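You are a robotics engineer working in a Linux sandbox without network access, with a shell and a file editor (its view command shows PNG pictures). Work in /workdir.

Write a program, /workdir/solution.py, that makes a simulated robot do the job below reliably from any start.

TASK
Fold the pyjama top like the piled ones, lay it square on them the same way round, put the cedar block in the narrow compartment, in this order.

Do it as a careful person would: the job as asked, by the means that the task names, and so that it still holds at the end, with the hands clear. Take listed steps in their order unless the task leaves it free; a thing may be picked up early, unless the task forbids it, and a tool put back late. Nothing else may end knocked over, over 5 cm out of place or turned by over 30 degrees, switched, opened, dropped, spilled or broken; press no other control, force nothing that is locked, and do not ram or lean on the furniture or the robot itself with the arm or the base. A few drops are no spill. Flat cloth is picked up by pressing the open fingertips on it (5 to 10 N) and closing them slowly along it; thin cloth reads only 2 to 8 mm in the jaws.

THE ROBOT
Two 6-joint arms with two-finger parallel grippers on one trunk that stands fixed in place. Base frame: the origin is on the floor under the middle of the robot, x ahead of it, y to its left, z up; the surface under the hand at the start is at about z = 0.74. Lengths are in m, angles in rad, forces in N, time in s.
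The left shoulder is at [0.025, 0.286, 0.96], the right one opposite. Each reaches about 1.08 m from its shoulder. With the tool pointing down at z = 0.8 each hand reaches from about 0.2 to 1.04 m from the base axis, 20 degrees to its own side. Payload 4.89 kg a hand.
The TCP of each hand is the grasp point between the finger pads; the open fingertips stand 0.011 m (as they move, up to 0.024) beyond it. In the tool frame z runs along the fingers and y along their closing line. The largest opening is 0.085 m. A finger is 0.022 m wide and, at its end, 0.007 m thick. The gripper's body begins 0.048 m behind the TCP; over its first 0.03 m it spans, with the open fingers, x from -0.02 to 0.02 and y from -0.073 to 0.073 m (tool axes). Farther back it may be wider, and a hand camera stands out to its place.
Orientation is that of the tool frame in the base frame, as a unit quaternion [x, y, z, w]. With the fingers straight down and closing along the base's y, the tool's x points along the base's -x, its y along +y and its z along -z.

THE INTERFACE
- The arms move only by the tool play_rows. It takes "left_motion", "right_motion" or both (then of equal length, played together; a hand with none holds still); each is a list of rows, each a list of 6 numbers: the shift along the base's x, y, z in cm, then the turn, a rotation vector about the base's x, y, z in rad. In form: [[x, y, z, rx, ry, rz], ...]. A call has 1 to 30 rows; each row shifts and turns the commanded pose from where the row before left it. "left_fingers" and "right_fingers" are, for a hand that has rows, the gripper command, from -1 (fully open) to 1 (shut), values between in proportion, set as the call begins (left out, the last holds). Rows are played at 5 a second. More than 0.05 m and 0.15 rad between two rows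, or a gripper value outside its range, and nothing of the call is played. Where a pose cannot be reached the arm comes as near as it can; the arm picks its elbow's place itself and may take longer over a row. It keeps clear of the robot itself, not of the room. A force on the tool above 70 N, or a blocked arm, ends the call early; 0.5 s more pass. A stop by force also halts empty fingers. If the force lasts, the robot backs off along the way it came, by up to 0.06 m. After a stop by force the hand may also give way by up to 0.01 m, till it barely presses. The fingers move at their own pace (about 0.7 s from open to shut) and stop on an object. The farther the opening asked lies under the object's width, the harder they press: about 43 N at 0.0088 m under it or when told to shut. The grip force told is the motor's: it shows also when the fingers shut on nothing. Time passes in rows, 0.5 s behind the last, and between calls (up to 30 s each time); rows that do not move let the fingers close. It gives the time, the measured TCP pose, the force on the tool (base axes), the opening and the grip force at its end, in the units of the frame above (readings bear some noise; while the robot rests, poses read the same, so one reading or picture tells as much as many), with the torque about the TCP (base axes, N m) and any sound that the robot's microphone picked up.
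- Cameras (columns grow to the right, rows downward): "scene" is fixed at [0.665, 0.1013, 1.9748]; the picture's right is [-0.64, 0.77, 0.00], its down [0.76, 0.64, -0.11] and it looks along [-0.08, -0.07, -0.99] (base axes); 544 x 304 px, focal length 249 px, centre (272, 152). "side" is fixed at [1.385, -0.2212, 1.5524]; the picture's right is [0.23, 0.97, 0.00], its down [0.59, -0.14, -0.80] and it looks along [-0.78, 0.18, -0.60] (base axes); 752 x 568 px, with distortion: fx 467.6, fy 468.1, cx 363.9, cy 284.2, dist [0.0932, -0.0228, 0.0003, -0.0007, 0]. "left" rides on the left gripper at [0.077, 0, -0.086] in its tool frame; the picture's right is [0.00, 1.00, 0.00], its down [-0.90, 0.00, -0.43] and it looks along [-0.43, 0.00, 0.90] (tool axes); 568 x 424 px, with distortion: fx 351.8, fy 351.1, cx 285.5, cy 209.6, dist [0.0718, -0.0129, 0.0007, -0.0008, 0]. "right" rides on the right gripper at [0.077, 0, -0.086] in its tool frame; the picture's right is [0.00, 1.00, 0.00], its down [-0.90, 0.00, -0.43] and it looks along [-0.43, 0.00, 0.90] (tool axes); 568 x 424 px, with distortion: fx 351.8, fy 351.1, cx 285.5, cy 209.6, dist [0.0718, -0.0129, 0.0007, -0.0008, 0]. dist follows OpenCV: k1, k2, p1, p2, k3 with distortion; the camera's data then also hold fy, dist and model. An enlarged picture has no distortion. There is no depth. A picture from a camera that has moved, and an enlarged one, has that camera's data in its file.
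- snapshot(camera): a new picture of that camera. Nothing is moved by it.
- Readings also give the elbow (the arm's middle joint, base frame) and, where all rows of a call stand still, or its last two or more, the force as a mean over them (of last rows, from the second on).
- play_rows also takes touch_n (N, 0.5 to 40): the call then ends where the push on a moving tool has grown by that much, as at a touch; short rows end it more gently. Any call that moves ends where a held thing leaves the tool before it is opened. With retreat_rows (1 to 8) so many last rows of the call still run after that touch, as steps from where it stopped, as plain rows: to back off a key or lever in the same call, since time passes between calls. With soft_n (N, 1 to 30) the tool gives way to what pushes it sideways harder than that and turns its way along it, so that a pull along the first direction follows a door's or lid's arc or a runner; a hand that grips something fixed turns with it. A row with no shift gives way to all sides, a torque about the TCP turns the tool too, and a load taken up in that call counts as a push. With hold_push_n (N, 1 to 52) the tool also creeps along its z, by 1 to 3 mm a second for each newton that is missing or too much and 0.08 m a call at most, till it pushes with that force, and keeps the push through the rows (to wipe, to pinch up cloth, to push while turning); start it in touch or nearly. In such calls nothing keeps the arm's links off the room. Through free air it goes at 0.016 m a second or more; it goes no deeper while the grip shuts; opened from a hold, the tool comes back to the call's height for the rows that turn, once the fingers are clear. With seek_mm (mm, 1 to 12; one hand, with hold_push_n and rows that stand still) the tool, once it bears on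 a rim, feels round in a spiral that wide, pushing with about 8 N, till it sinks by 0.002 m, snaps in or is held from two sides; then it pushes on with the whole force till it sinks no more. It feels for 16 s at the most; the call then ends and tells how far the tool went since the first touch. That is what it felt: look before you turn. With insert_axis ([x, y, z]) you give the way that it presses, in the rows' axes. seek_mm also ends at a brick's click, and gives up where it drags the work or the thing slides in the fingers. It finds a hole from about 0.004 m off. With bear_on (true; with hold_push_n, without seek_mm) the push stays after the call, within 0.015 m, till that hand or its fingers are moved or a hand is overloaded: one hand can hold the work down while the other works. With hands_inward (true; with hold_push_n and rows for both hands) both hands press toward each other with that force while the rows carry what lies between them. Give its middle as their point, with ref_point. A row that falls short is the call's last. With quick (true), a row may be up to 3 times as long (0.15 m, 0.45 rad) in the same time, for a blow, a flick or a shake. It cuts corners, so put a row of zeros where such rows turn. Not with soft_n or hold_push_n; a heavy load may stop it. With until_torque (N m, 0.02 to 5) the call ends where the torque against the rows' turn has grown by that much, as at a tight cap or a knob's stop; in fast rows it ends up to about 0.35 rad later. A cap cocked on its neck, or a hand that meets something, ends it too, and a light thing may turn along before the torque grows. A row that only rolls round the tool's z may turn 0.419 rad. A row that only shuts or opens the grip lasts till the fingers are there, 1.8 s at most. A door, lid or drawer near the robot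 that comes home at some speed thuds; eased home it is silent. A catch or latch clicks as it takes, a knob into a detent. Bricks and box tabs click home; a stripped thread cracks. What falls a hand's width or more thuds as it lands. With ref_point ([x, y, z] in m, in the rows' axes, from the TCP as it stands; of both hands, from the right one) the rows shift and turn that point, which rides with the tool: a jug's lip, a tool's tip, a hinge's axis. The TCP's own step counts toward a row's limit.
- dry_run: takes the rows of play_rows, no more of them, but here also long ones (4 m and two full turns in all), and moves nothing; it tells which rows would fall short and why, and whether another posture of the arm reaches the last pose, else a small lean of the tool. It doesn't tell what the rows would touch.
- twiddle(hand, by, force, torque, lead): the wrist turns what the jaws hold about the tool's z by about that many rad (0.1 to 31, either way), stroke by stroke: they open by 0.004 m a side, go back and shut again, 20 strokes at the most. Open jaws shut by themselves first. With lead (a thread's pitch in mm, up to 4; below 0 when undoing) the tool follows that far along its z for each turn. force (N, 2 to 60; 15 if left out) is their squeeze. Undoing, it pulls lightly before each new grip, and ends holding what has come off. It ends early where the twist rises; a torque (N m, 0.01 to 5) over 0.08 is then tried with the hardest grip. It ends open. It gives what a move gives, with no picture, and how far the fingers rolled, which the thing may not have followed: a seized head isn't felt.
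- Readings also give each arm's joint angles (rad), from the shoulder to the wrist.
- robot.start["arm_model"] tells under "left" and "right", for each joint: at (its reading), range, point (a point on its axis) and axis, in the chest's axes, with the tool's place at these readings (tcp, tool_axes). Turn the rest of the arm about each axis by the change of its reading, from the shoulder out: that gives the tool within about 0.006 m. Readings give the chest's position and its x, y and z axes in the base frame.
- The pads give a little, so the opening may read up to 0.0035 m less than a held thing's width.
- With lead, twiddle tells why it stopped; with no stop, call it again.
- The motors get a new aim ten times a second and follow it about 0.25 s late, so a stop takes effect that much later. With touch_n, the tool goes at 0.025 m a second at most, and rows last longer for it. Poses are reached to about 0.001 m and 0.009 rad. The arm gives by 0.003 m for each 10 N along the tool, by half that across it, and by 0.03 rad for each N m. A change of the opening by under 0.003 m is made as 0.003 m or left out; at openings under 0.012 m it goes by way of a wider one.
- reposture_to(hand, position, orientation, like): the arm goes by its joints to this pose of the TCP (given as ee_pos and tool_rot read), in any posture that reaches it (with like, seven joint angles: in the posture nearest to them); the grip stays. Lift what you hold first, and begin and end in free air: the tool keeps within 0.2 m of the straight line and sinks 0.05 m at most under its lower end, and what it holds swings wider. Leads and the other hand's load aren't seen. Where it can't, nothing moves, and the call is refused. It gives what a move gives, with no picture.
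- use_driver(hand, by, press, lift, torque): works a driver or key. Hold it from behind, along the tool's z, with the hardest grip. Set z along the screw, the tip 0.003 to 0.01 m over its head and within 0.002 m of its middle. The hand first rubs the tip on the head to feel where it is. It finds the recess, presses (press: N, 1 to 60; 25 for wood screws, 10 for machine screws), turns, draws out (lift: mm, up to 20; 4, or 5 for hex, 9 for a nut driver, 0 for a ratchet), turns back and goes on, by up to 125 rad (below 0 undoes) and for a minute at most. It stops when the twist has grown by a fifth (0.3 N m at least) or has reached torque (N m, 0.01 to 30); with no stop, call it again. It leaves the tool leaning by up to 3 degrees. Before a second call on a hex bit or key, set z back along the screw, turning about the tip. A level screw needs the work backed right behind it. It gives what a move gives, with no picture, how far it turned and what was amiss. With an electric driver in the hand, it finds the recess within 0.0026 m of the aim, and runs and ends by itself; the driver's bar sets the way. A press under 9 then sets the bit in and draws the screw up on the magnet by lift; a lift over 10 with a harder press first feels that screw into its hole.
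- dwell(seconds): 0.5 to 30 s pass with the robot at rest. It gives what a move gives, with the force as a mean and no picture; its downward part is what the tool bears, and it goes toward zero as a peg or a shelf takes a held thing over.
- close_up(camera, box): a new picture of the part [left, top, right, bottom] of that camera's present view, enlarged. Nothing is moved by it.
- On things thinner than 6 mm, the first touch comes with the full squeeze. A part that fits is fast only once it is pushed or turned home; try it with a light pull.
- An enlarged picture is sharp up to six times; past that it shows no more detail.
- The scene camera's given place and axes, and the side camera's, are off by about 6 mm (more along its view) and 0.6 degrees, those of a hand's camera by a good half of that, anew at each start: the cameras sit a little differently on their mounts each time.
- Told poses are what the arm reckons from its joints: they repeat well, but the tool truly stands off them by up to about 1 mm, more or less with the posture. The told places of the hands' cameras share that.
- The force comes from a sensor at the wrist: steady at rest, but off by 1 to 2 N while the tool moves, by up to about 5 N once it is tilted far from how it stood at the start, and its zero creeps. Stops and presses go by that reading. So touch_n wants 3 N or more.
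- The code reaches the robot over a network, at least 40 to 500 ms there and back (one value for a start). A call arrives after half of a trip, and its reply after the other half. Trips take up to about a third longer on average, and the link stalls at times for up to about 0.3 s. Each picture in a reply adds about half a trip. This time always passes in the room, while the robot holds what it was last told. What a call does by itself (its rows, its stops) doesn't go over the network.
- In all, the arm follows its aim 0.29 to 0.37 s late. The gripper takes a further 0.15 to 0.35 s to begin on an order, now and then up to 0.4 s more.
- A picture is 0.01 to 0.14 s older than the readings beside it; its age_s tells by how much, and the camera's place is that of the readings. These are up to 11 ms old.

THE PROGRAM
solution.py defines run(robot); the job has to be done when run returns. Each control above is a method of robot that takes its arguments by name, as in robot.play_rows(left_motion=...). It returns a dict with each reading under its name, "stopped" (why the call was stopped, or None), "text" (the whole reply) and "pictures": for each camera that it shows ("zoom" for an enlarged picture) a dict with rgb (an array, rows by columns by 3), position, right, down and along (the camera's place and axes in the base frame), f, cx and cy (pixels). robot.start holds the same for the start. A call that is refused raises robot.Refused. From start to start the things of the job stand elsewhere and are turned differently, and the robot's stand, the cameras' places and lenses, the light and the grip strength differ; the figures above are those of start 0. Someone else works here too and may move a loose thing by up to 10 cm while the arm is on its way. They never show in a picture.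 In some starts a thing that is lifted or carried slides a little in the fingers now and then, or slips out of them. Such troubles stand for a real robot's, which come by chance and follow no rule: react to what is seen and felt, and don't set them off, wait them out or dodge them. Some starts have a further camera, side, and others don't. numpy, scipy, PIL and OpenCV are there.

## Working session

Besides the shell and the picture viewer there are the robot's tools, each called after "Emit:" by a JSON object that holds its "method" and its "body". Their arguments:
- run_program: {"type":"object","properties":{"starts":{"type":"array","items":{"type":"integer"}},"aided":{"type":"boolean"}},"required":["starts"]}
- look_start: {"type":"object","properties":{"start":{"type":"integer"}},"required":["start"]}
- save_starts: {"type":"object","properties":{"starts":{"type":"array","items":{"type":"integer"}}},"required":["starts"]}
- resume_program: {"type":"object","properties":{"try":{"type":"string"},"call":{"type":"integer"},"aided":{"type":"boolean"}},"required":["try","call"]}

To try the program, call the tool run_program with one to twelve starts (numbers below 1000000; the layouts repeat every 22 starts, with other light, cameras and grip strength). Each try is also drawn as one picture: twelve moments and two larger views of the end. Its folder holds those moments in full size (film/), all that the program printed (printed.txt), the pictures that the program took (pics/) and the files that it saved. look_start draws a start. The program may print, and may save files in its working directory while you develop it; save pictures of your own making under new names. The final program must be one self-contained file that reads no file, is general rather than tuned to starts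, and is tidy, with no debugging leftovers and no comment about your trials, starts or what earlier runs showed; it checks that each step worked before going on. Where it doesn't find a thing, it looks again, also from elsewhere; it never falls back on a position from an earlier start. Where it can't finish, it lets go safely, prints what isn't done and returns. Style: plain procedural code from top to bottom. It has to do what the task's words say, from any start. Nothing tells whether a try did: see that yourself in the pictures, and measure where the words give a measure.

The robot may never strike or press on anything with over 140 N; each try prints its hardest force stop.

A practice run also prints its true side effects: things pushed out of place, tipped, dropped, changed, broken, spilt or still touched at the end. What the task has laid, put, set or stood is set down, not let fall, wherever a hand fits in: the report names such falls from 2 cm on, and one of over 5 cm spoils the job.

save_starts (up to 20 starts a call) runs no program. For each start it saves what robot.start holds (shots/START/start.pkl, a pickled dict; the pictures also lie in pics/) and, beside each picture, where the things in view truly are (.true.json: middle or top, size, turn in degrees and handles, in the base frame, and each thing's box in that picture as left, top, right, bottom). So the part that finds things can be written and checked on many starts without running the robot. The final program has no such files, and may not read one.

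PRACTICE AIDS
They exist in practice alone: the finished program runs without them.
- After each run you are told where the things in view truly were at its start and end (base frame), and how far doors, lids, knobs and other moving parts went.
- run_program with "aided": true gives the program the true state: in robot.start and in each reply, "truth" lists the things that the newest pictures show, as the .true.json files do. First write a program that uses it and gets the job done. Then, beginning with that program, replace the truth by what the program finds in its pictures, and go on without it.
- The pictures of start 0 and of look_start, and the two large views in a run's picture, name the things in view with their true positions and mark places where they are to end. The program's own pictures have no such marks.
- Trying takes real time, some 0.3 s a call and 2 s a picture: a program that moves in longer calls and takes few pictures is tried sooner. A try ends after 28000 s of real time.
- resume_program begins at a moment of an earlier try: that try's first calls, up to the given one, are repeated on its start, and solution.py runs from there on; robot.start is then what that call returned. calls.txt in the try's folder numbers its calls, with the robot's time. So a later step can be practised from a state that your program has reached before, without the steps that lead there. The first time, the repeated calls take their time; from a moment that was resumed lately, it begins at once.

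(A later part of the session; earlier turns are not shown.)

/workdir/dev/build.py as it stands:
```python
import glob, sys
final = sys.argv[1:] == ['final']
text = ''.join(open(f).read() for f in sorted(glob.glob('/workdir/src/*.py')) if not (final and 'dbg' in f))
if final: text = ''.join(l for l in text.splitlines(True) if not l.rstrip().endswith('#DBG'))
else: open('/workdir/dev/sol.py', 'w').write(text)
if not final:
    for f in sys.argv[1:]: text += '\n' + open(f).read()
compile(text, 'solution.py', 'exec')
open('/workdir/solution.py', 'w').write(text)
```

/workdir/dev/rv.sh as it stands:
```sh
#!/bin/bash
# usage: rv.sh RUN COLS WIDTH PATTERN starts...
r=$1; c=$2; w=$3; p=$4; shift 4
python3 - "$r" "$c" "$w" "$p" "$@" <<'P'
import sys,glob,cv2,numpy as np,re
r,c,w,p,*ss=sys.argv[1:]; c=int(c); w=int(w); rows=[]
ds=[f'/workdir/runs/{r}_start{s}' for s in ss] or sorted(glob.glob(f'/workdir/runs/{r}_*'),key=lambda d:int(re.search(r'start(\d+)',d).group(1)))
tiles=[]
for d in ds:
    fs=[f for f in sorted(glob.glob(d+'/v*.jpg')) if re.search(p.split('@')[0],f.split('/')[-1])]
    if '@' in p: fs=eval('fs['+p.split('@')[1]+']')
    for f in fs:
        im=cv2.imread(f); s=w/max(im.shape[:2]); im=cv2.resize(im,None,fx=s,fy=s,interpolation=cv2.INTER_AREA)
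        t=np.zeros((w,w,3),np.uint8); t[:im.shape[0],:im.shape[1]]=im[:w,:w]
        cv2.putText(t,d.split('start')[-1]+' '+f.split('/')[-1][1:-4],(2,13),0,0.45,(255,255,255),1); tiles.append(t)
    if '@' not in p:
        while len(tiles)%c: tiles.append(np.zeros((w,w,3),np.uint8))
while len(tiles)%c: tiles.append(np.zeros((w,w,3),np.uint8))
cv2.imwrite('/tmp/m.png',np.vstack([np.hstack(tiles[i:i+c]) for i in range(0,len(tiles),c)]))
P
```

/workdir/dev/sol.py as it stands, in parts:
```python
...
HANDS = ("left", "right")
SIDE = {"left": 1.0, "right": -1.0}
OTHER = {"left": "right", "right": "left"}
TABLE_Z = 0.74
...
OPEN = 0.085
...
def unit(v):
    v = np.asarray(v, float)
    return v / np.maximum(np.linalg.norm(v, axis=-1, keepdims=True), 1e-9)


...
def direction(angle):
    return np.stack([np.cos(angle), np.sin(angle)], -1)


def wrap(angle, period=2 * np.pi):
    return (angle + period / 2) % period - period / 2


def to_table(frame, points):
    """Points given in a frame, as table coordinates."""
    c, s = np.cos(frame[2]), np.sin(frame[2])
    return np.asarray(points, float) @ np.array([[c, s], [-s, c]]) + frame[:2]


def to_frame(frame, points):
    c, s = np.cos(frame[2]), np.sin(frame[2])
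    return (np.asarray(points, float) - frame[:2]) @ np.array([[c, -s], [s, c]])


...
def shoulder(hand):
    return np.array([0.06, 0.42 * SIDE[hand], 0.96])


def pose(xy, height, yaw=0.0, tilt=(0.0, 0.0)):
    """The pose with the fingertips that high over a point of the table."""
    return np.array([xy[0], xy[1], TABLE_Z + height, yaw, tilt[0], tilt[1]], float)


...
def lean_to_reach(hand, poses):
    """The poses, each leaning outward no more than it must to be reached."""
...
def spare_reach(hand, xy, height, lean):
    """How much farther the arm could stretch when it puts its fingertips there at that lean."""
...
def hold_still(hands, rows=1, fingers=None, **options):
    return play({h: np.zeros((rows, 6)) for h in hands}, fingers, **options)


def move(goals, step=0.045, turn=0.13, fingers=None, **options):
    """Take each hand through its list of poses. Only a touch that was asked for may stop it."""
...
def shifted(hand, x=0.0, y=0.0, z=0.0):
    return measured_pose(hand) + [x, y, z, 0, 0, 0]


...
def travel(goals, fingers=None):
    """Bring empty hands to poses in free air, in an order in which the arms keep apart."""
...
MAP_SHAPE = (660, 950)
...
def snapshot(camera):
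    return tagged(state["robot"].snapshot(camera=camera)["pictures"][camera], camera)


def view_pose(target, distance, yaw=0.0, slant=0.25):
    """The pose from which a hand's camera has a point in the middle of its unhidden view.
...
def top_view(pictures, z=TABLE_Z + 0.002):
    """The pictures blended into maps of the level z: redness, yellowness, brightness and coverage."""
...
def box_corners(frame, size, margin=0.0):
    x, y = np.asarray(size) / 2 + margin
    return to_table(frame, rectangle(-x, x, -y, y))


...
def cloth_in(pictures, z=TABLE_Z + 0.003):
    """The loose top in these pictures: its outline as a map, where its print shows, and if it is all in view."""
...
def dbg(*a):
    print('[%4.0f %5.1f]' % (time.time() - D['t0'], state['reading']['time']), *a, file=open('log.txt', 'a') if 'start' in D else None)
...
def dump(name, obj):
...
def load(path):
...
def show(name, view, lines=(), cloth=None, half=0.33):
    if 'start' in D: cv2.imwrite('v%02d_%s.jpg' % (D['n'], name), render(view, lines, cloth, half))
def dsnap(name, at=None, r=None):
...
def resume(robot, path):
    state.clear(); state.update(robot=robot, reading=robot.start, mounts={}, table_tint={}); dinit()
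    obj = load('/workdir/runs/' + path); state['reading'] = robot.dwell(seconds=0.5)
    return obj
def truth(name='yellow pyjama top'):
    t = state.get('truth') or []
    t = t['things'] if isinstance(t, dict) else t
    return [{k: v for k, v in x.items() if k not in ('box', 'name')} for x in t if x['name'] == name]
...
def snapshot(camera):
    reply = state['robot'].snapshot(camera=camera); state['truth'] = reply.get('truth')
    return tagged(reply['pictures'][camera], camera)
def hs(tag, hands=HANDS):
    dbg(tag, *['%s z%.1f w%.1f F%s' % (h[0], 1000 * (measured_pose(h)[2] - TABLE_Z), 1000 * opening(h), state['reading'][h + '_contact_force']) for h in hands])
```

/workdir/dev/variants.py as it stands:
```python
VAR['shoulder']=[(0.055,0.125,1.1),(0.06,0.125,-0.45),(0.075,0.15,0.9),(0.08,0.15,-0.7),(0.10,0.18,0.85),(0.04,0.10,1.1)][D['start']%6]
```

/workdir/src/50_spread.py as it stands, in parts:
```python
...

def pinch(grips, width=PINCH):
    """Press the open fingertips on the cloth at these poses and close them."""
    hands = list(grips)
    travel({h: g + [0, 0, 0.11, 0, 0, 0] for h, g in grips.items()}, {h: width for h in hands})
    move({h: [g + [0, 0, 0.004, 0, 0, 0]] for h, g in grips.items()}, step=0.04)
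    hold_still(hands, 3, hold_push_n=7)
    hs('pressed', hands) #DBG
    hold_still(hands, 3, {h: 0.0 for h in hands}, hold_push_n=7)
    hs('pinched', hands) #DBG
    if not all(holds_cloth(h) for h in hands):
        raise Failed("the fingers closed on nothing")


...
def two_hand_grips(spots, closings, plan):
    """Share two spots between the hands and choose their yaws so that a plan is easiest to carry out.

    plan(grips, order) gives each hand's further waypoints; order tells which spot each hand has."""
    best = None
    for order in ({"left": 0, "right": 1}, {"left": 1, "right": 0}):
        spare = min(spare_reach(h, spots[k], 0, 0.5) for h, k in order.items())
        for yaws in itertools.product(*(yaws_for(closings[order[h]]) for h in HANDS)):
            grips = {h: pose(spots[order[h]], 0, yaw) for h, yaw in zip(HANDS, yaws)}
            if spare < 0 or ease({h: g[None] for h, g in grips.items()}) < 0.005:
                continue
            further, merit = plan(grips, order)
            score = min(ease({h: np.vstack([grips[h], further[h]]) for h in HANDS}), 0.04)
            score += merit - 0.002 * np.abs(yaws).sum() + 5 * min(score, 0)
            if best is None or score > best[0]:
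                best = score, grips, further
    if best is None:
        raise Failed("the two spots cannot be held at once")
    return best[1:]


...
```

View /tmp/m.png

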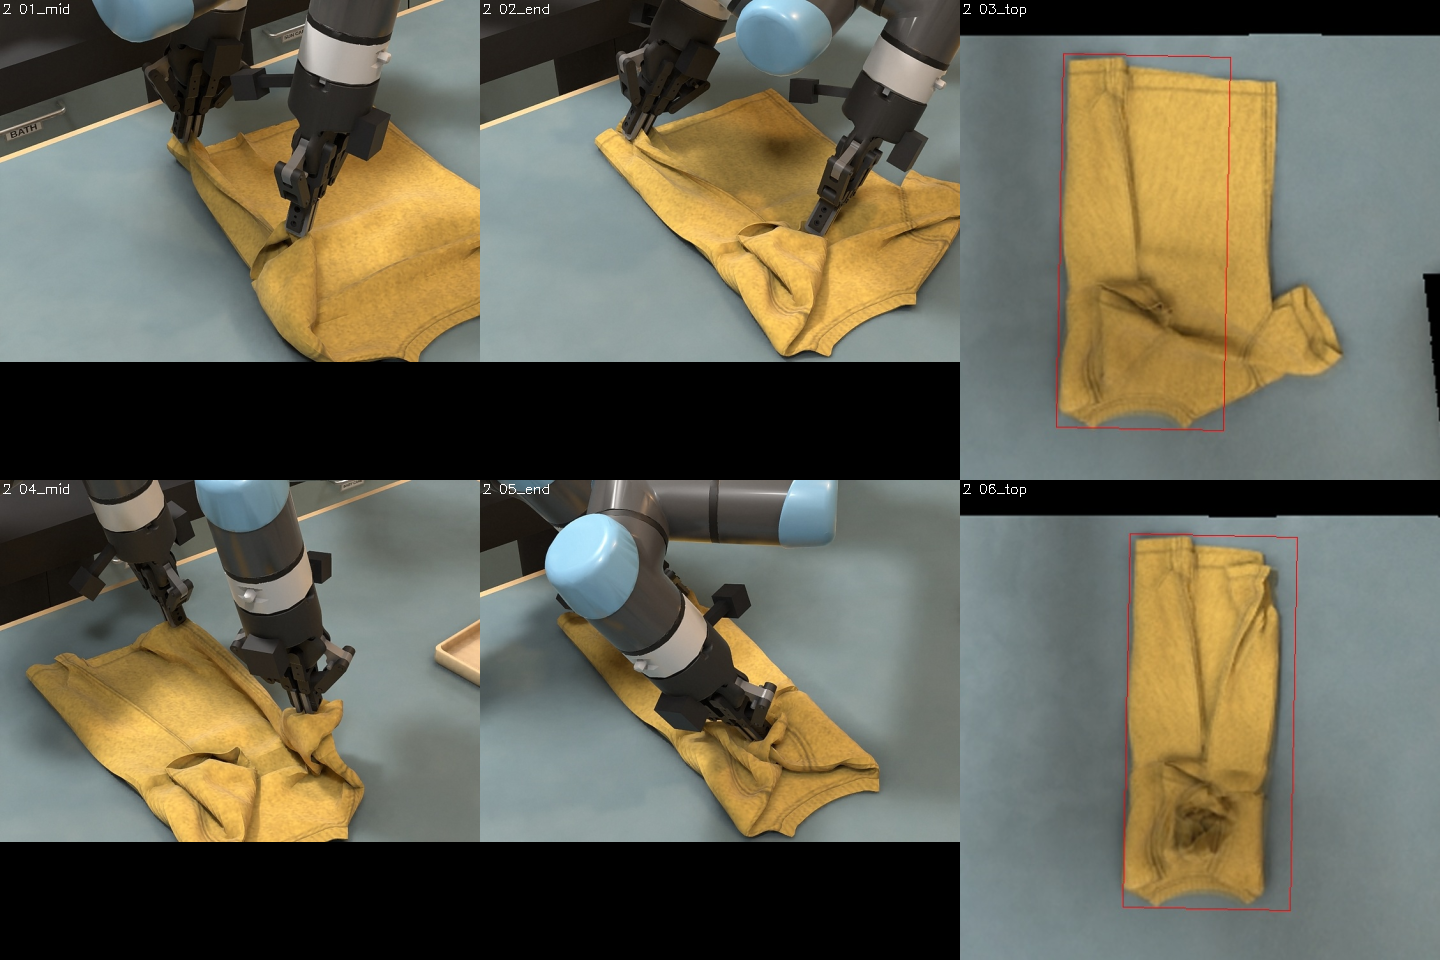

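```bash
cd /workdir; python3 - <<'P'
s=open('src/50_spread.py').read()
s=s.replace("""            score += merit - 0.002 * np.abs(yaws).sum() + 5 * min(score, 0)
""","""            score += merit - 0.002 * np.abs(yaws).sum() + 5 * min(score, 0)
            score -= sum(uneven(h, g) for h, g in grips.items())
""")
s=s.replace('''def pinch(grips''','''def uneven(hand, grip):
    """A cost for the lean that a grip needs to be reached, high where it lifts one finger off the cloth."""
    tilt = lean_to_reach(hand, grip[None])[0, 4:]
    return 0.1 * np.linalg.norm(tilt) + 0.5 * abs(tilt @ direction(grip[3]))


def pinch(grips''')
open('src/50_spread.py','w').write(s)
P
python3 dev/build.py dev/e_fold.py; rm /tmp/m.png
```

```text
(no output)
```

Emit:
{"method": "resume_program", "body": {"try": "006_start2", "call": 86, "aided": true}}

```text
start 2: the program ran to its end; ended at 261 s after 42 calls; force stops 0; side effects: none; picture: runs/011_start2/film.png
truly, at the start (base frame, m): yellow pyjama top middle [0.629, -0.488, 0.775], its own corners (two of the hem, then the upper outer ends) [[0.7, -0.474, 0.742], [0.644, -0.487, 0.741], [0.57, -0.409, 0.745], [0.705, -0.535, 0.741]], the middle of its top edge [0.529, -0.49, 0.742], 18% lying open; cedar block middle [0.869, 0.548, 0.751], turned -152.0 degrees; narrow compartment top [0.649, 0.321, 0.746], turned 96.0 degrees; folded pyjama top middle [0.817, 0.337, 0.777], turned 98.0 degrees; linen tray middle [0.773, 0.335, 0.751], turned 96.0 degrees; folded pyjama top middle [0.804, 0.339, 0.756], turned 95.0 degrees
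truly, at the end (base frame, m): yellow pyjama top middle [0.666, -0.116, 0.754], its own corners (two of the hem, then the upper outer ends) [[0.77, -0.17, 0.75], [0.743, -0.067, 0.763], [0.698, -0.14, 0.761], [0.689, -0.078, 0.757]], the middle of its top edge [0.775, -0.119, 0.742], 29% lying open; cedar block middle [0.869, 0.548, 0.751], turned -152.0 degrees; narrow compartment top [0.649, 0.321, 0.746], turned 96.0 degrees
```

```bash
cd /workdir; cat runs/011_start2/log.txt | sed 's/.corners.: [^t]*top_z/top_z/' | cut -c1-200; dev/rv.sh 011 3 450 '.'
```

```text
[   2 184.8] grips {'left': array([ 0.392, -0.25 ,  0.74 , -0.02 ,  0.   ,  0.   ]), 'right': array([ 0.678, -0.358,  0.74 , -0.02 ,  0.   ,  0.   ])} 0.06921240037036841
[  12 190.9] pressed l z-0.3 w24.4 F[-0.6, 0.6, 8.0] r z-0.1 w23.6 F[-1.6, -1.2, 7.0]
[  29 193.8] pinched l z0.0 w2.4 F[-0.1, 1.3, 9.0] r z0.1 w2.0 F[-0.2, 0.6, 6.7]
[  88 200.5] landed l z12.5 w2.4 F[0.4, 0.4, 0.6] r z12.0 w2.0 F[-0.7, 0.9, 1.9]
[ 128 210.9] [{'centre': [0.597, -0.095, 0.747], top_z': 0.769, 'own_corners': [[0.368, -0.154, 0.754], [0.395, 0.019, 0.745], [0.704, 0.097, 0.742], [0.694, -0.07, 0.759]], 'lies_open': 0.66, 'neck':
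[ 128 210.9] grips {'left': array([ 0.697,  0.108,  0.74 , -0.02 ,  0.   ,  0.   ]), 'right': array([ 0.415,  0.03 ,  0.74 , -0.02 ,  0.   ,  0.   ])} 0.04785863473718435
[ 143 218.1] pressed l z-0.4 w24.8 F[-0.9, 0.7, 7.9] r z-0.1 w24.4 F[-1.7, -0.2, 9.0]
[ 156 220.0] pinched l z-0.1 w1.6 F[0.0, -1.7, 7.1] r z0.1 w2.0 F[-0.6, -0.5, 5.1]
[ 197 225.9] landed l z16.6 w1.6 F[-0.2, -0.7, 0.8] r z16.5 w2.0 F[-0.7, -1.9, -0.6]
[ 220 234.5] [{'centre': [0.596, -0.114, 0.749], top_z': 0.774, 'own_corners': [[0.366, -0.147, 0.754], [0.393, -0.062, 0.755], [0.698, -0.141, 0.764], [0.693, -0.078, 0.76]], 'lies_open': 0.53, 'neck
[ 220 234.5] [[ 0.4102  0.0757]
 [ 0.3932 -0.0775]] [[ 0.0398  0.0757]
 [ 0.0568 -0.0775]]
[ 220 234.5] grips {'left': array([ 0.396 , -0.0341,  0.74  , -1.5908,  0.    ,  0.    ]), 'right': array([ 0.3759, -0.1869,  0.74  ,  1.5508,  0.    ,  0.    ])} 0.059196947954581275
[ 246 242.3] pressed l z1.9 w24.0 F[0.1, 0.9, 5.7] r z1.9 w24.4 F[0.7, -0.4, 3.1]
[ 269 244.7] pinched l z2.1 w3.6 F[2.0, -0.1, 7.5] r z1.8 w2.4 F[0.9, -2.0, 6.4]
[ 307 251.3] landed l z24.3 w3.2 F[0.9, 0.2, 0.0] r z24.5 w2.4 F[-2.1, -1.6, 0.9]
[ 330 258.9] [{'centre': [0.666, -0.116, 0.754], top_z': 0.78, 'own_corners': [[0.77, -0.17, 0.75], [0.743, -0.067, 0.763], [0.698, -0.14, 0.761], [0.689, -0.078, 0.757]], 'lies_open': 0.29, 'neck': [
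```

View /tmp/m.png

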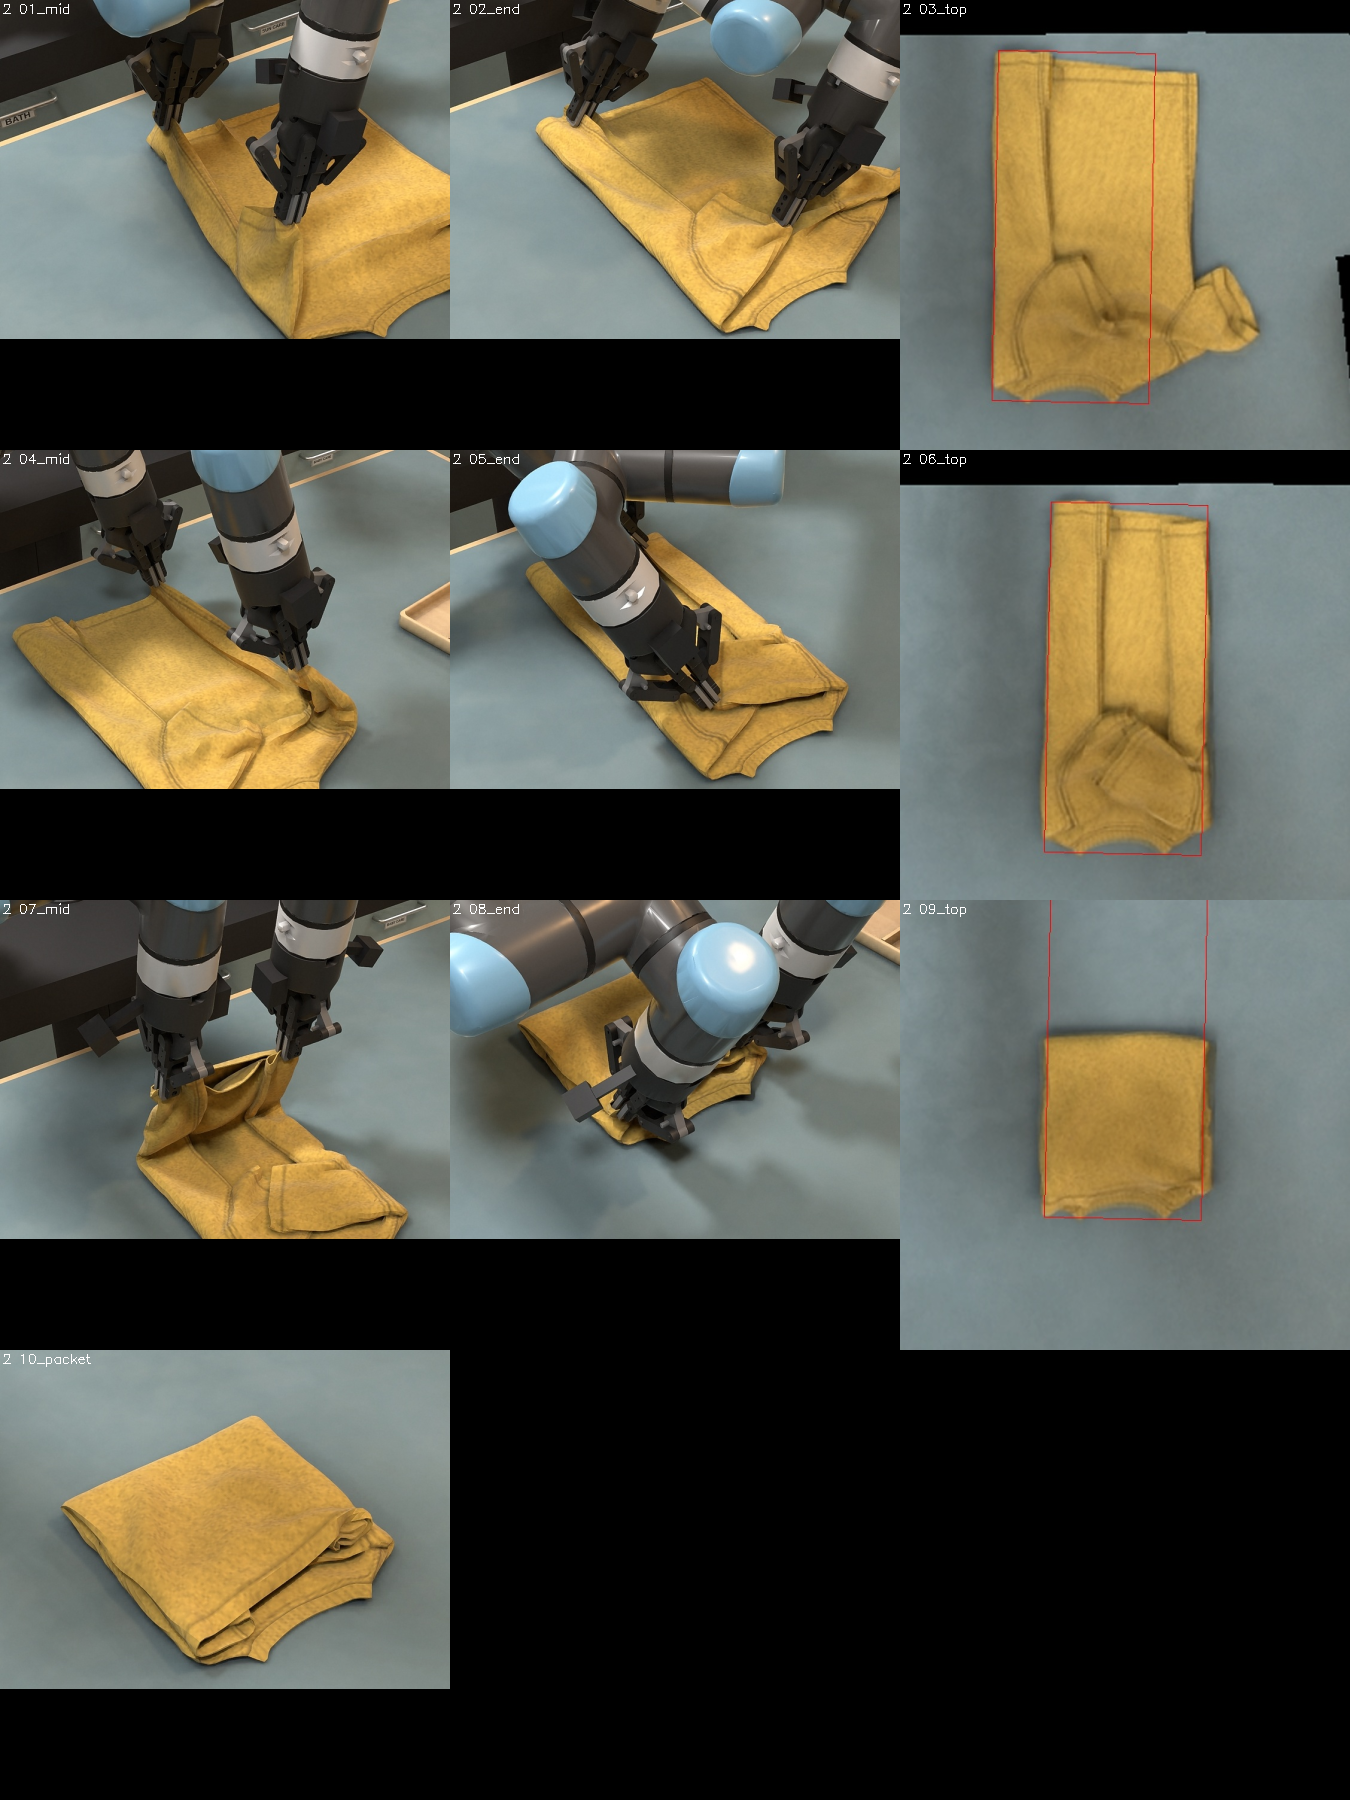

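```bash
cd /workdir; tail -2 runs/011_start2/calls.txt; ls runs/011_start2; cat > dev/e_tr.py <<'P'
def run(robot):
    pics = resume(robot, '011_start2/d09_top.pkl')
    frame = np.array([0.7875, -0.1195, np.pi - 0.02])
    c = cloth_in(pics, TABLE_Z + 0.015)
    q = to_frame(frame, c['points']); e = q[q[:, 0] > 0.15]
    y = np.percentile(e[:, 1], [1, 99]).mean(); x = q[np.abs(q[:, 1] - y) < 0.02][:, 0].max(); dbg(x, y)
    hand = 'left'; yaw = frame[2] - np.pi - np.pi / 2
    pile = np.array([0.817, 0.337, np.radians(8)]); top = 0.048
    pinch({hand: pose(to_table(frame, (x - 0.012, y)), 0.006, yaw)}, 0.04); dsnap('pinched', r=60)
    move({hand: [pose(to_table(frame, (x - 0.03, y)), 0.1, yaw)]}, step=0.03); dsnap('lift', r=70)
    move({hand: [pose(to_table(frame, (0.06, y)), 0.21, yaw), pose(to_table(frame, (0.05, y)), 0.3, yaw)]}, step=0.03); dsnap('hang', r=110); hs('hang')
    yaw = pile[2] - np.pi / 2
    move({hand: [pose(to_table(pile, (-0.16, 0)), 0.3, yaw)]}, step=0.035)
    move({hand: [pose(to_table(pile, (-0.15, 0)), top + 0.2, yaw)]}, step=0.025); dsnap('over', r=110)
    move({hand: [pose(to_table(pile, (-0.02, 0)), top + 0.11, yaw)]}, step=0.025); dsnap('half', r=80)
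    move({hand: [pose(to_table(pile, (0.103, 0)), top + 0.012, yaw)]}, step=0.025); dsnap('down', r=70); hs('down')
    hold_still([hand], 1, {hand: 0.035})
    move({hand: [shifted(hand, x=0.01, z=0.05), shifted(hand, z=0.12)]})
    travel({hand: view_pose(np.r_[pile[:2], 0.8], 0.36, pile[2], 0.1)}, {hand: OPEN})
    p = snapshot(hand); dump('pile', [p]); dbg(truth())
    show('pile', top_view([p], 0.80), [box_corners(pile, (0.229, 0.189))], {'print': np.zeros(MAP_SHAPE, bool), 'points': pile[None, :2]}, 0.2)
    dsnap('done', at=np.r_[pile[:2], 0.79], r=60)
P
python3 dev/build.py dev/e_tr.py; rm /tmp/m.png
```

```text
127 259.6 s snapshot
128 260.3 s close_up
calls.txt
d03_top.pkl
d06_top.pkl
d09_top.pkl
film
film.png
log.txt
pics
printed.txt
solution.py
v01_mid.jpg
v02_end.jpg
v03_top.jpg
v04_mid.jpg
v05_end.jpg
v06_top.jpg
v07_mid.jpg
v08_end.jpg
v09_top.jpg
v10_packet.jpg
```

Emit:
{"method": "resume_program", "body": {"try": "011_start2", "call": 128, "aided": true}}

```text
start 2: the program ran to its end; ended at 297 s after 23 calls; force stops 0; side effects: none; picture: runs/012_start2/film.png
truly, at the start (base frame, m): yellow pyjama top middle [0.629, -0.488, 0.775], its own corners (two of the hem, then the upper outer ends) [[0.7, -0.474, 0.742], [0.644, -0.487, 0.741], [0.57, -0.409, 0.745], [0.705, -0.535, 0.741]], the middle of its top edge [0.529, -0.49, 0.742], 18% lying open; cedar block middle [0.869, 0.548, 0.751], turned -152.0 degrees; narrow compartment top [0.649, 0.321, 0.746], turned 96.0 degrees; folded pyjama top middle [0.817, 0.337, 0.777], turned 98.0 degrees; linen tray middle [0.773, 0.335, 0.751], turned 96.0 degrees; folded pyjama top middle [0.804, 0.339, 0.756], turned 95.0 degrees
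truly, at the end (base frame, m): yellow pyjama top middle [0.805, 0.34, 0.806], its own corners (two of the hem, then the upper outer ends) [[0.756, 0.262, 0.789], [0.759, 0.364, 0.798], [0.703, 0.331, 0.786], [0.73, 0.356, 0.797]], the middle of its top edge [0.706, 0.318, 0.795], 26% lying open; cedar block middle [0.869, 0.548, 0.751], turned -152.0 degrees; narrow compartment top [0.649, 0.321, 0.746], turned 96.0 degrees; folded pyjama top middle [0.817, 0.337, 0.777], turned 98.0 degrees; folded pyjama top middle [0.804, 0.339, 0.756], turned 95.0 degrees; linen tray middle [0.773, 0.335, 0.751], turned 96.0 degrees
```

```bash
cd /workdir; cat runs/012_start2/log.txt | cut -c1-400; dev/rv.sh 012 3 450 '.'
```

```text
[ 242 261.8] 0.22592487017060653 -0.000869342025159682
[ 255 268.6] pressed l z2.4 w40.4 F[0.2, 0.2, 0.9]
[ 268 271.1] pinched l z2.3 w4.0 F[0.8, -0.2, 6.6]
[ 313 277.3] hang l z299.5 w3.6 F[0.5, 0.2, -0.8] r z430.2 w85.2 F[-0.4, -0.4, 0.3]
[ 367 288.4] down l z59.9 w4.0 F[-0.3, 0.7, 0.2] r z430.2 w85.2 F[-0.3, -0.7, 0.5]
[ 387 295.8] [{'centre': [0.805, 0.34, 0.806], 'corners': [[0.915, 0.289, 0.804], [0.878, 0.433, 0.815], [0.712, 0.425, 0.801], [0.707, 0.274, 0.798]], 'top_z': 0.841, 'own_corners': [[0.756, 0.262, 0.789], [0.759, 0.364, 0.798], [0.703, 0.331, 0.786], [0.73, 0.356, 0.797]], 'lies_open': 0.26, 'neck': [0.706, 0.318, 0.795]}]
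```

View /tmp/m.png

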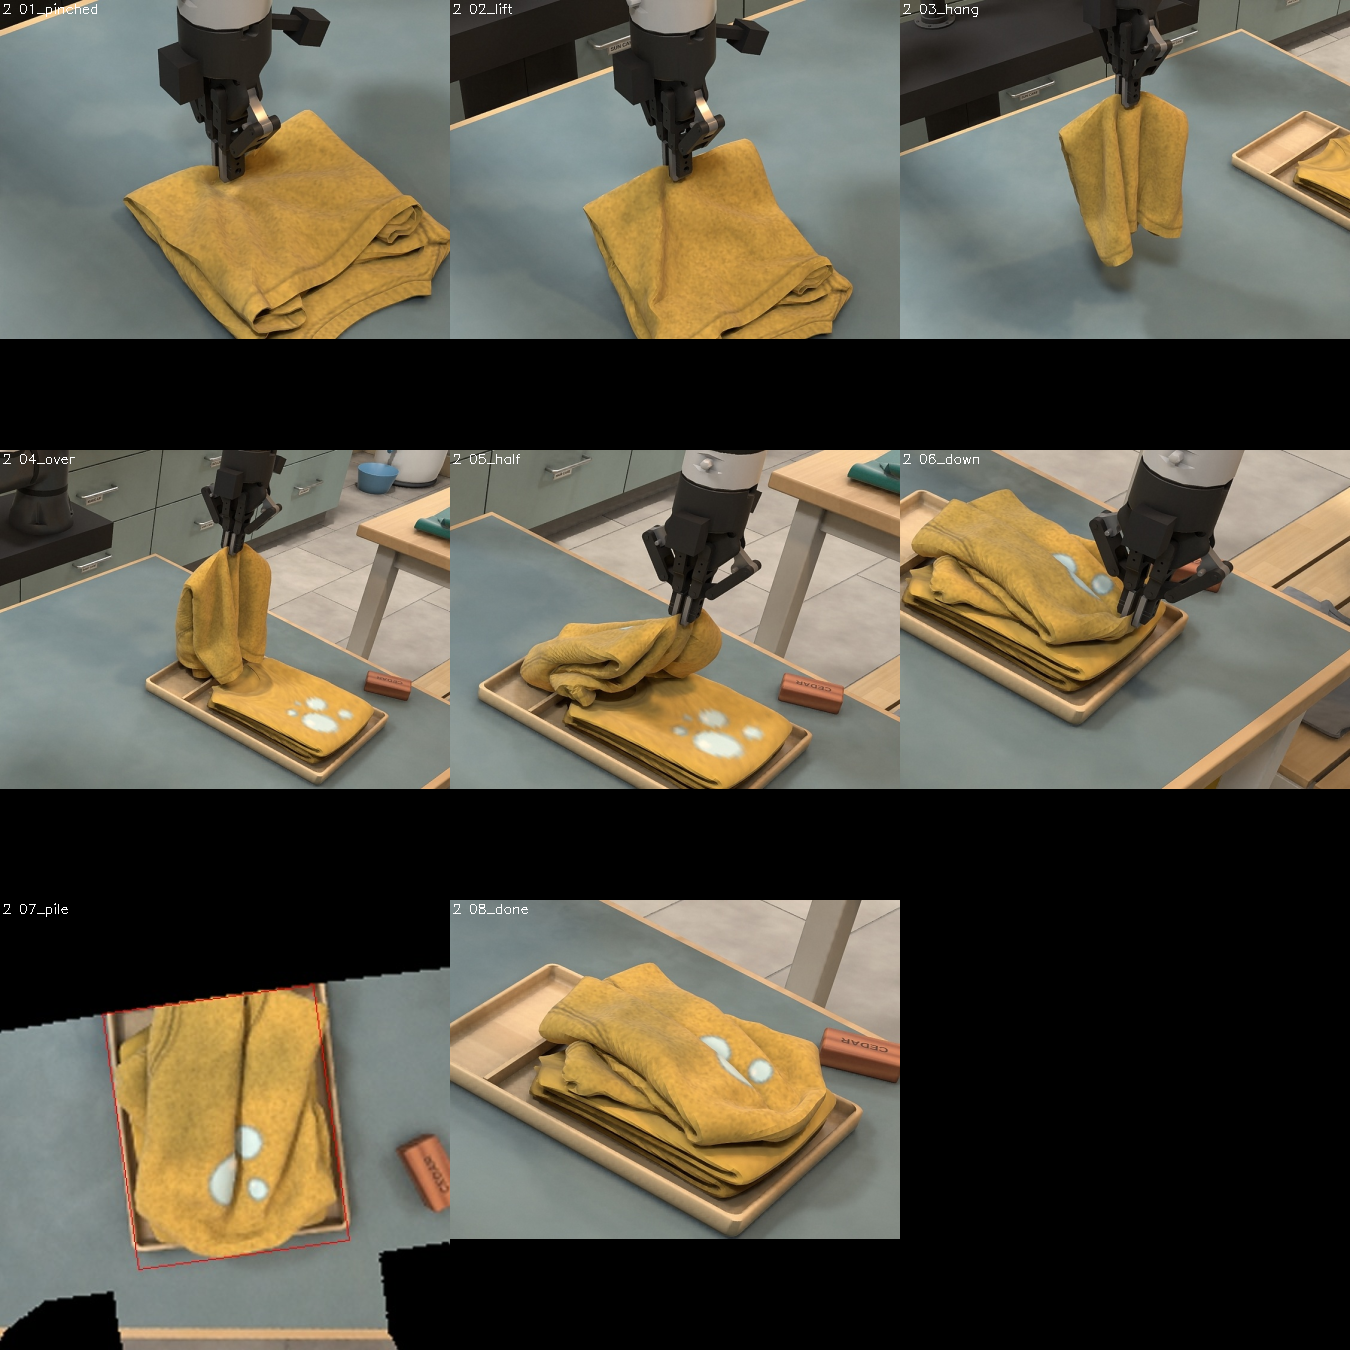

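```bash
cd /workdir; cat > dev/layouts.py <<'P'
import json,glob,numpy as np
def layout(s):
    T={}
    for f in glob.glob(f'/workdir/shots/{s}/pics/*.true.json'):
        for t in json.load(open(f))['things']:
            n=t['name']
            if n=='folded pyjama top': n+=' up' if t['centre'][2]>0.77 else ' low'
            T[n]=t
    return T
P
python3 - <<'P'
import sys; sys.path.insert(0,'/workdir/dev')
from sol import *
from layouts import layout
import pickle
for s in range(20):
    T=layout(s); p=T.get('folded pyjama top up')
    if p is None: print(s,'none'); continue
    f=np.r_[p['centre'][:2],np.radians(p['yaw']-90)]
    near='left' if f[1]>0 else 'right'; far=OTHER[near]
    c=to_table(f,[[-0.1,0.08],[-0.1,-0.08],[0.1,0.08],[0.1,-0.08]])
    if np.linalg.norm(c[0]-shoulder(far)[:2])>np.linalg.norm(c[1]-shoulder(far)[:2]): c=c[[1,0,3,2]]
    print(s,np.round(f[:2],2),round(np.degrees(wrap(f[2]))),'far: collar in/out, fold in/out',np.round(np.linalg.norm(c-shoulder(far)[:2],axis=1),2),'near',np.round(np.linalg.norm(c-shoulder(near)[:2],axis=1),2),'heap',T.get('yellow pyjama top',{}).get('centre'),'block',T.get('cedar block',{}).get('centre'))
for lean in (0,0.3,0.6,0.9,1.2,1.4):
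    r=np.arange(0.6,1.3,0.005); ok=[spare_reach('left',np.array([0.06+x,0.42]),0.06,lean)>0 for x in r]; print(lean,r[ok].max())
st=pickle.load(open('/workdir/shots/0/start.pkl','rb')); print(st['arm_model']['right'])
P
```

```text
0 [0.78 0.33] 5 far: collar in/out, fold in/out [0.91 1.02 1.07 1.16] near [0.65 0.61 0.84 0.81] heap [0.598, -0.488, 0.775] block [0.757, 0.507, 0.751]
1 none
2 [0.82 0.34] 8 far: collar in/out, fold in/out [0.94 1.05 1.11 1.2 ] near [0.69 0.65 0.88 0.84] heap [0.629, -0.488, 0.775] block [0.869, 0.548, 0.751]
3 [0.77 0.29] -4 far: collar in/out, fold in/out [0.88 1.   1.01 1.13] near [0.64 0.62 0.83 0.82] heap [0.624, -0.555, 0.775] block [0.718, 0.519, 0.751]
4 [ 0.5  -0.38] 176 far: collar in/out, fold in/out [0.91 1.04 0.79 0.93] near [0.56 0.54 0.37 0.34] heap [0.768, 0.512, 0.775] block [0.575, -0.606, 0.751]
5 [0.81 0.44] 4 far: collar in/out, fold in/out [1.01 1.13 1.16 1.27] near [0.66 0.65 0.86 0.85] heap [0.535, -0.409, 0.775] block [0.768, 0.628, 0.751]
6 [0.91 0.37] -4 far: collar in/out, fold in/out [1.04 1.16 1.18 1.29] near [0.76 0.76 0.96 0.96] heap [0.663, -0.431, 0.775] block [0.879, 0.585, 0.751]
7 [0.77 0.28] 2 far: collar in/out, fold in/out [0.88 0.99 1.03 1.13] near [0.65 0.61 0.84 0.81] heap [0.623, -0.557, 0.775] block [0.82, 0.496, 0.751]
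8 [ 0.4  -0.29] -179 far: collar in/out, fold in/out [0.77 0.9  0.67 0.83] near [0.49 0.45 0.32 0.25] heap [0.651, 0.547, 0.775] block [0.471, -0.505, 0.751]
9 [0.78 0.23] -3 far: collar in/out, fold in/out [0.85 0.97 1.   1.1 ] near [0.67 0.64 0.86 0.83] heap [0.616, -0.599, 0.775] block [0.721, 0.424, 0.751]
10 none
11 none
12 [0.76 0.34] 0 far: collar in/out, fold in/out [0.91 1.03 1.05 1.16] near [0.63 0.6  0.82 0.8 ] heap [0.513, -0.531, 0.775] block [0.753, 0.514, 0.751]
13 none
14 [0.9  0.38] 1 far: collar in/out, fold in/out [1.03 1.14 1.18 1.28] near [0.75 0.74 0.95 0.94] heap [0.682, -0.467, 0.775] block [0.909, 0.545, 0.751]
15 none
16 [ 0.48 -0.34] -175 far: collar in/out, fold in/out [0.84 0.98 0.76 0.91] near [0.54 0.53 0.35 0.33] heap [0.691, 0.517, 0.775] block [0.451, -0.559, 0.751]
17 [0.86 0.33] 0 far: collar in/out, fold in/out [0.97 1.09 1.12 1.22] near [0.72 0.7  0.91 0.9 ] heap [0.574, -0.513, 0.775] block [0.836, 0.532, 0.751]
18 [ 0.4  -0.48] -180 far: collar in/out, fold in/out [0.93 1.08 0.86 1.01] near [0.44 0.46 0.24 0.28] heap [0.693, 0.375, 0.775] block [0.48, -0.673, 0.751]
19 [ 0.64 -0.33] -174 far: collar in/out, fold in/out [0.94 1.07 0.83 0.97] near [0.69 0.69 0.5  0.49] heap [0.913, 0.532, 0.775] block [0.708, -0.509, 0.751]
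0 0.8950000000000002
0.3 0.9750000000000003
0.6 1.0350000000000004
0.9 1.0700000000000003
1.2 1.0700000000000003
1.4 1.0500000000000003
{'at': [-0.04311, 0.02461, 0.0, 1.65771, 1.68232, 1.5708, -0.04259], 'range': [[-2.96706, 2.96706], [-1.65806, 1.95477], [0.0, 0.0], [0.03491, 2.86234], [-1.15192, 4.76475], [-2.96706, 2.96706], [-3.05433, 3.05433]], 'point': [[0.06, -0.42, 0.0], [0.0659, -0.2821, 0.0], [0.0659, -0.2821, 0.0], [0.0708, -0.4135, 0.4249], [0.46, -0.4302, 0.3812], [0.4654, -0.3033, 0.3812], [0.5653, -0.3076, 0.2812]], 'axis': [[0.0, 0.0, 1.0], [0.043, 0.9991, 0.0], [0.0, 0.0, 0.0], [0.043, 0.9991, 0.0], [-0.043, -0.9991, 0.0], [-0.9991, 0.043, 0.0002], [-0.0002, 0.0, -1.0]], 'slides': [False, False, False, False, False, False, False], 'tcp': [0.5653, -0.3076, 0.1391], 'tool_axes': [[-1.0, 0.0004, 0.0002], [0.0004, 1.0, 0.0], [-0.0002, 0.0, -1.0]]}
```

```bash
cd /workdir; cat > dev/e_tr.py <<'P'
def run(robot):
    pics = resume(robot, '011_start2/d09_top.pkl')
    frame = np.array([0.7875, -0.1195, np.pi - 0.02])
    c = cloth_in(pics, TABLE_Z + 0.012)
    q = to_frame(frame, c['points']); e = q[q[:, 0] > 0.15]
    ys = np.percentile(e[:, 1], [0.5, 99.5]) + [0.018, -0.018]; xs = [q[np.abs(q[:, 1] - y) < 0.01][:, 0].max() - 0.01 for y in ys]; dbg(xs, ys)
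    spots = dict(zip(('left', 'right'), np.stack([xs, ys], 1)))
    yaws = {h: frame[2] - np.pi - SIDE[h] * np.pi / 2 for h in HANDS}
    pile = np.array([0.817, 0.337, np.radians(8)]); top = 0.048; half = (ys[1] - ys[0]) / 2 + 0.003
    pinch({h: pose(to_table(frame, spots[h]), 0.006, yaws[h]) for h in HANDS}, 0.04); dsnap('pinched', r=70)
    move({h: [pose(to_table(frame, (x, spots[h][1])), z, yaws[h]) for x, z in ((0.19, 0.1), (0.06, 0.21), (0.05, 0.3))] for h in HANDS}, step=0.03); dsnap('hang', r=110); hs('hang')
    yaws = {h: pile[2] - SIDE[h] * np.pi / 2 for h in HANDS}
    off = -0.12 * unit([0.11, 0.085])
    def at(x, z): return {h: [pose(to_table(pile, off + (x, SIDE[h] * half)), z, yaws[h])] for h in HANDS}
    move(at(-0.17, 0.3), step=0.035)
    move(at(-0.16, 0.23), step=0.025); dsnap('over', r=110)
    move(at(-0.02, top + 0.1), step=0.025); dsnap('half', r=90)
    move(at(0.103, top + 0.015), step=0.025); dsnap('down', r=80); hs('down')
    hold_still(['right'], 1, {'right': 0.035})
    move({'right': [shifted('right', -0.03, -0.03, 0.04), shifted('right', -0.1, -0.15, 0.15)]}); dsnap('one', at=np.r_[pile[:2], 0.79], r=80)
    hand = 'left'
    move({hand: [pose(to_table(pile, (0.103, half)), top + 0.012, yaws[hand])]}, step=0.015); dsnap('drawn', at=np.r_[pile[:2], 0.79], r=70); hs('drawn')
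    hold_still([hand], 1, {hand: 0.035})
    move({hand: [shifted(hand, x=0.005, z=0.05), shifted(hand, z=0.12)]})
    travel({hand: view_pose(np.r_[pile[:2], 0.8], 0.42, pile[2], 0.1)}, {hand: OPEN})
    p = snapshot(hand); dump('pile', [p]); dbg(truth())
    show('pile', top_view([p], 0.80), [box_corners(pile, (0.229, 0.189))], {'print': np.zeros(MAP_SHAPE, bool), 'points': pile[None, :2]}, 0.2)
    dsnap('done', at=np.r_[pile[:2], 0.79], r=60)
P
python3 dev/build.py dev/e_tr.py; rm /tmp/m.png
```

```text
(no output)
```

Emit:
{"method": "resume_program", "body": {"try": "011_start2", "call": 128, "aided": true}}

```text
start 2: the program ran to its end; ended at 305 s after 26 calls; force stops 0; side effects: none; picture: runs/013_start2/film.png
truly, at the start (base frame, m): yellow pyjama top middle [0.629, -0.488, 0.775], its own corners (two of the hem, then the upper outer ends) [[0.7, -0.474, 0.742], [0.644, -0.487, 0.741], [0.57, -0.409, 0.745], [0.705, -0.535, 0.741]], the middle of its top edge [0.529, -0.49, 0.742], 18% lying open; cedar block middle [0.869, 0.548, 0.751], turned -152.0 degrees; narrow compartment top [0.649, 0.321, 0.746], turned 96.0 degrees; folded pyjama top middle [0.817, 0.337, 0.777], turned 98.0 degrees; linen tray middle [0.773, 0.335, 0.751], turned 96.0 degrees; folded pyjama top middle [0.804, 0.339, 0.756], turned 95.0 degrees
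truly, at the end (base frame, m): yellow pyjama top middle [0.838, 0.323, 0.796], its own corners (two of the hem, then the upper outer ends) [[0.798, 0.211, 0.763], [0.78, 0.395, 0.794], [0.754, 0.309, 0.789], [0.784, 0.311, 0.789]], the middle of its top edge [0.709, 0.28, 0.788], 36% lying open; cedar block middle [0.869, 0.548, 0.751], turned -152.0 degrees; narrow compartment top [0.65, 0.321, 0.746], turned 96.0 degrees; folded pyjama top middle [0.817, 0.337, 0.777], turned 98.0 degrees; folded pyjama top middle [0.804, 0.339, 0.756], turned 95.0 degrees; linen tray middle [0.773, 0.335, 0.751], turned 96.0 degrees
```

```bash
cd /workdir; cat runs/013_start2/log.txt | cut -c1-400; dev/rv.sh 013 3 450 '.'
```

```text
[   3 261.8] [0.21304559547876686, 0.21012579014154023] [-0.0818  0.0801]
[  18 268.6] pressed l z6.8 w40.4 F[0.5, 0.3, 1.8] r z4.4 w40.4 F[-1.1, -0.4, 3.7]
[  37 271.1] pinched l z8.2 w6.0 F[1.7, -1.0, 6.8] r z7.0 w5.2 F[1.8, -0.4, 7.6]
[  76 275.9] hang l z296.5 w5.2 F[0.2, -0.1, -0.3] r z297.1 w4.8 F[0.0, -0.3, 0.0]
[ 155 288.7] down l z64.0 w5.6 F[-0.6, -1.1, 1.4] r z63.6 w4.8 F[0.1, 1.1, -0.1]
[ 202 296.3] drawn l z60.3 w5.6 F[-0.7, -0.6, 1.9] r z213.5 w34.8 F[0.5, 0.4, 0.1]
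[ 220 303.5] [{'centre': [0.838, 0.323, 0.796], 'corners': [[0.96, 0.261, 0.806], [0.917, 0.448, 0.804], [0.701, 0.41, 0.79], [0.75, 0.196, 0.775]], 'top_z': 0.817, 'own_corners': [[0.798, 0.211, 0.763], [0.78, 0.395, 0.794], [0.754, 0.309, 0.789], [0.784, 0.311, 0.789]], 'lies_open': 0.36, 'neck': [0.709, 0.28, 0.788]}]
```

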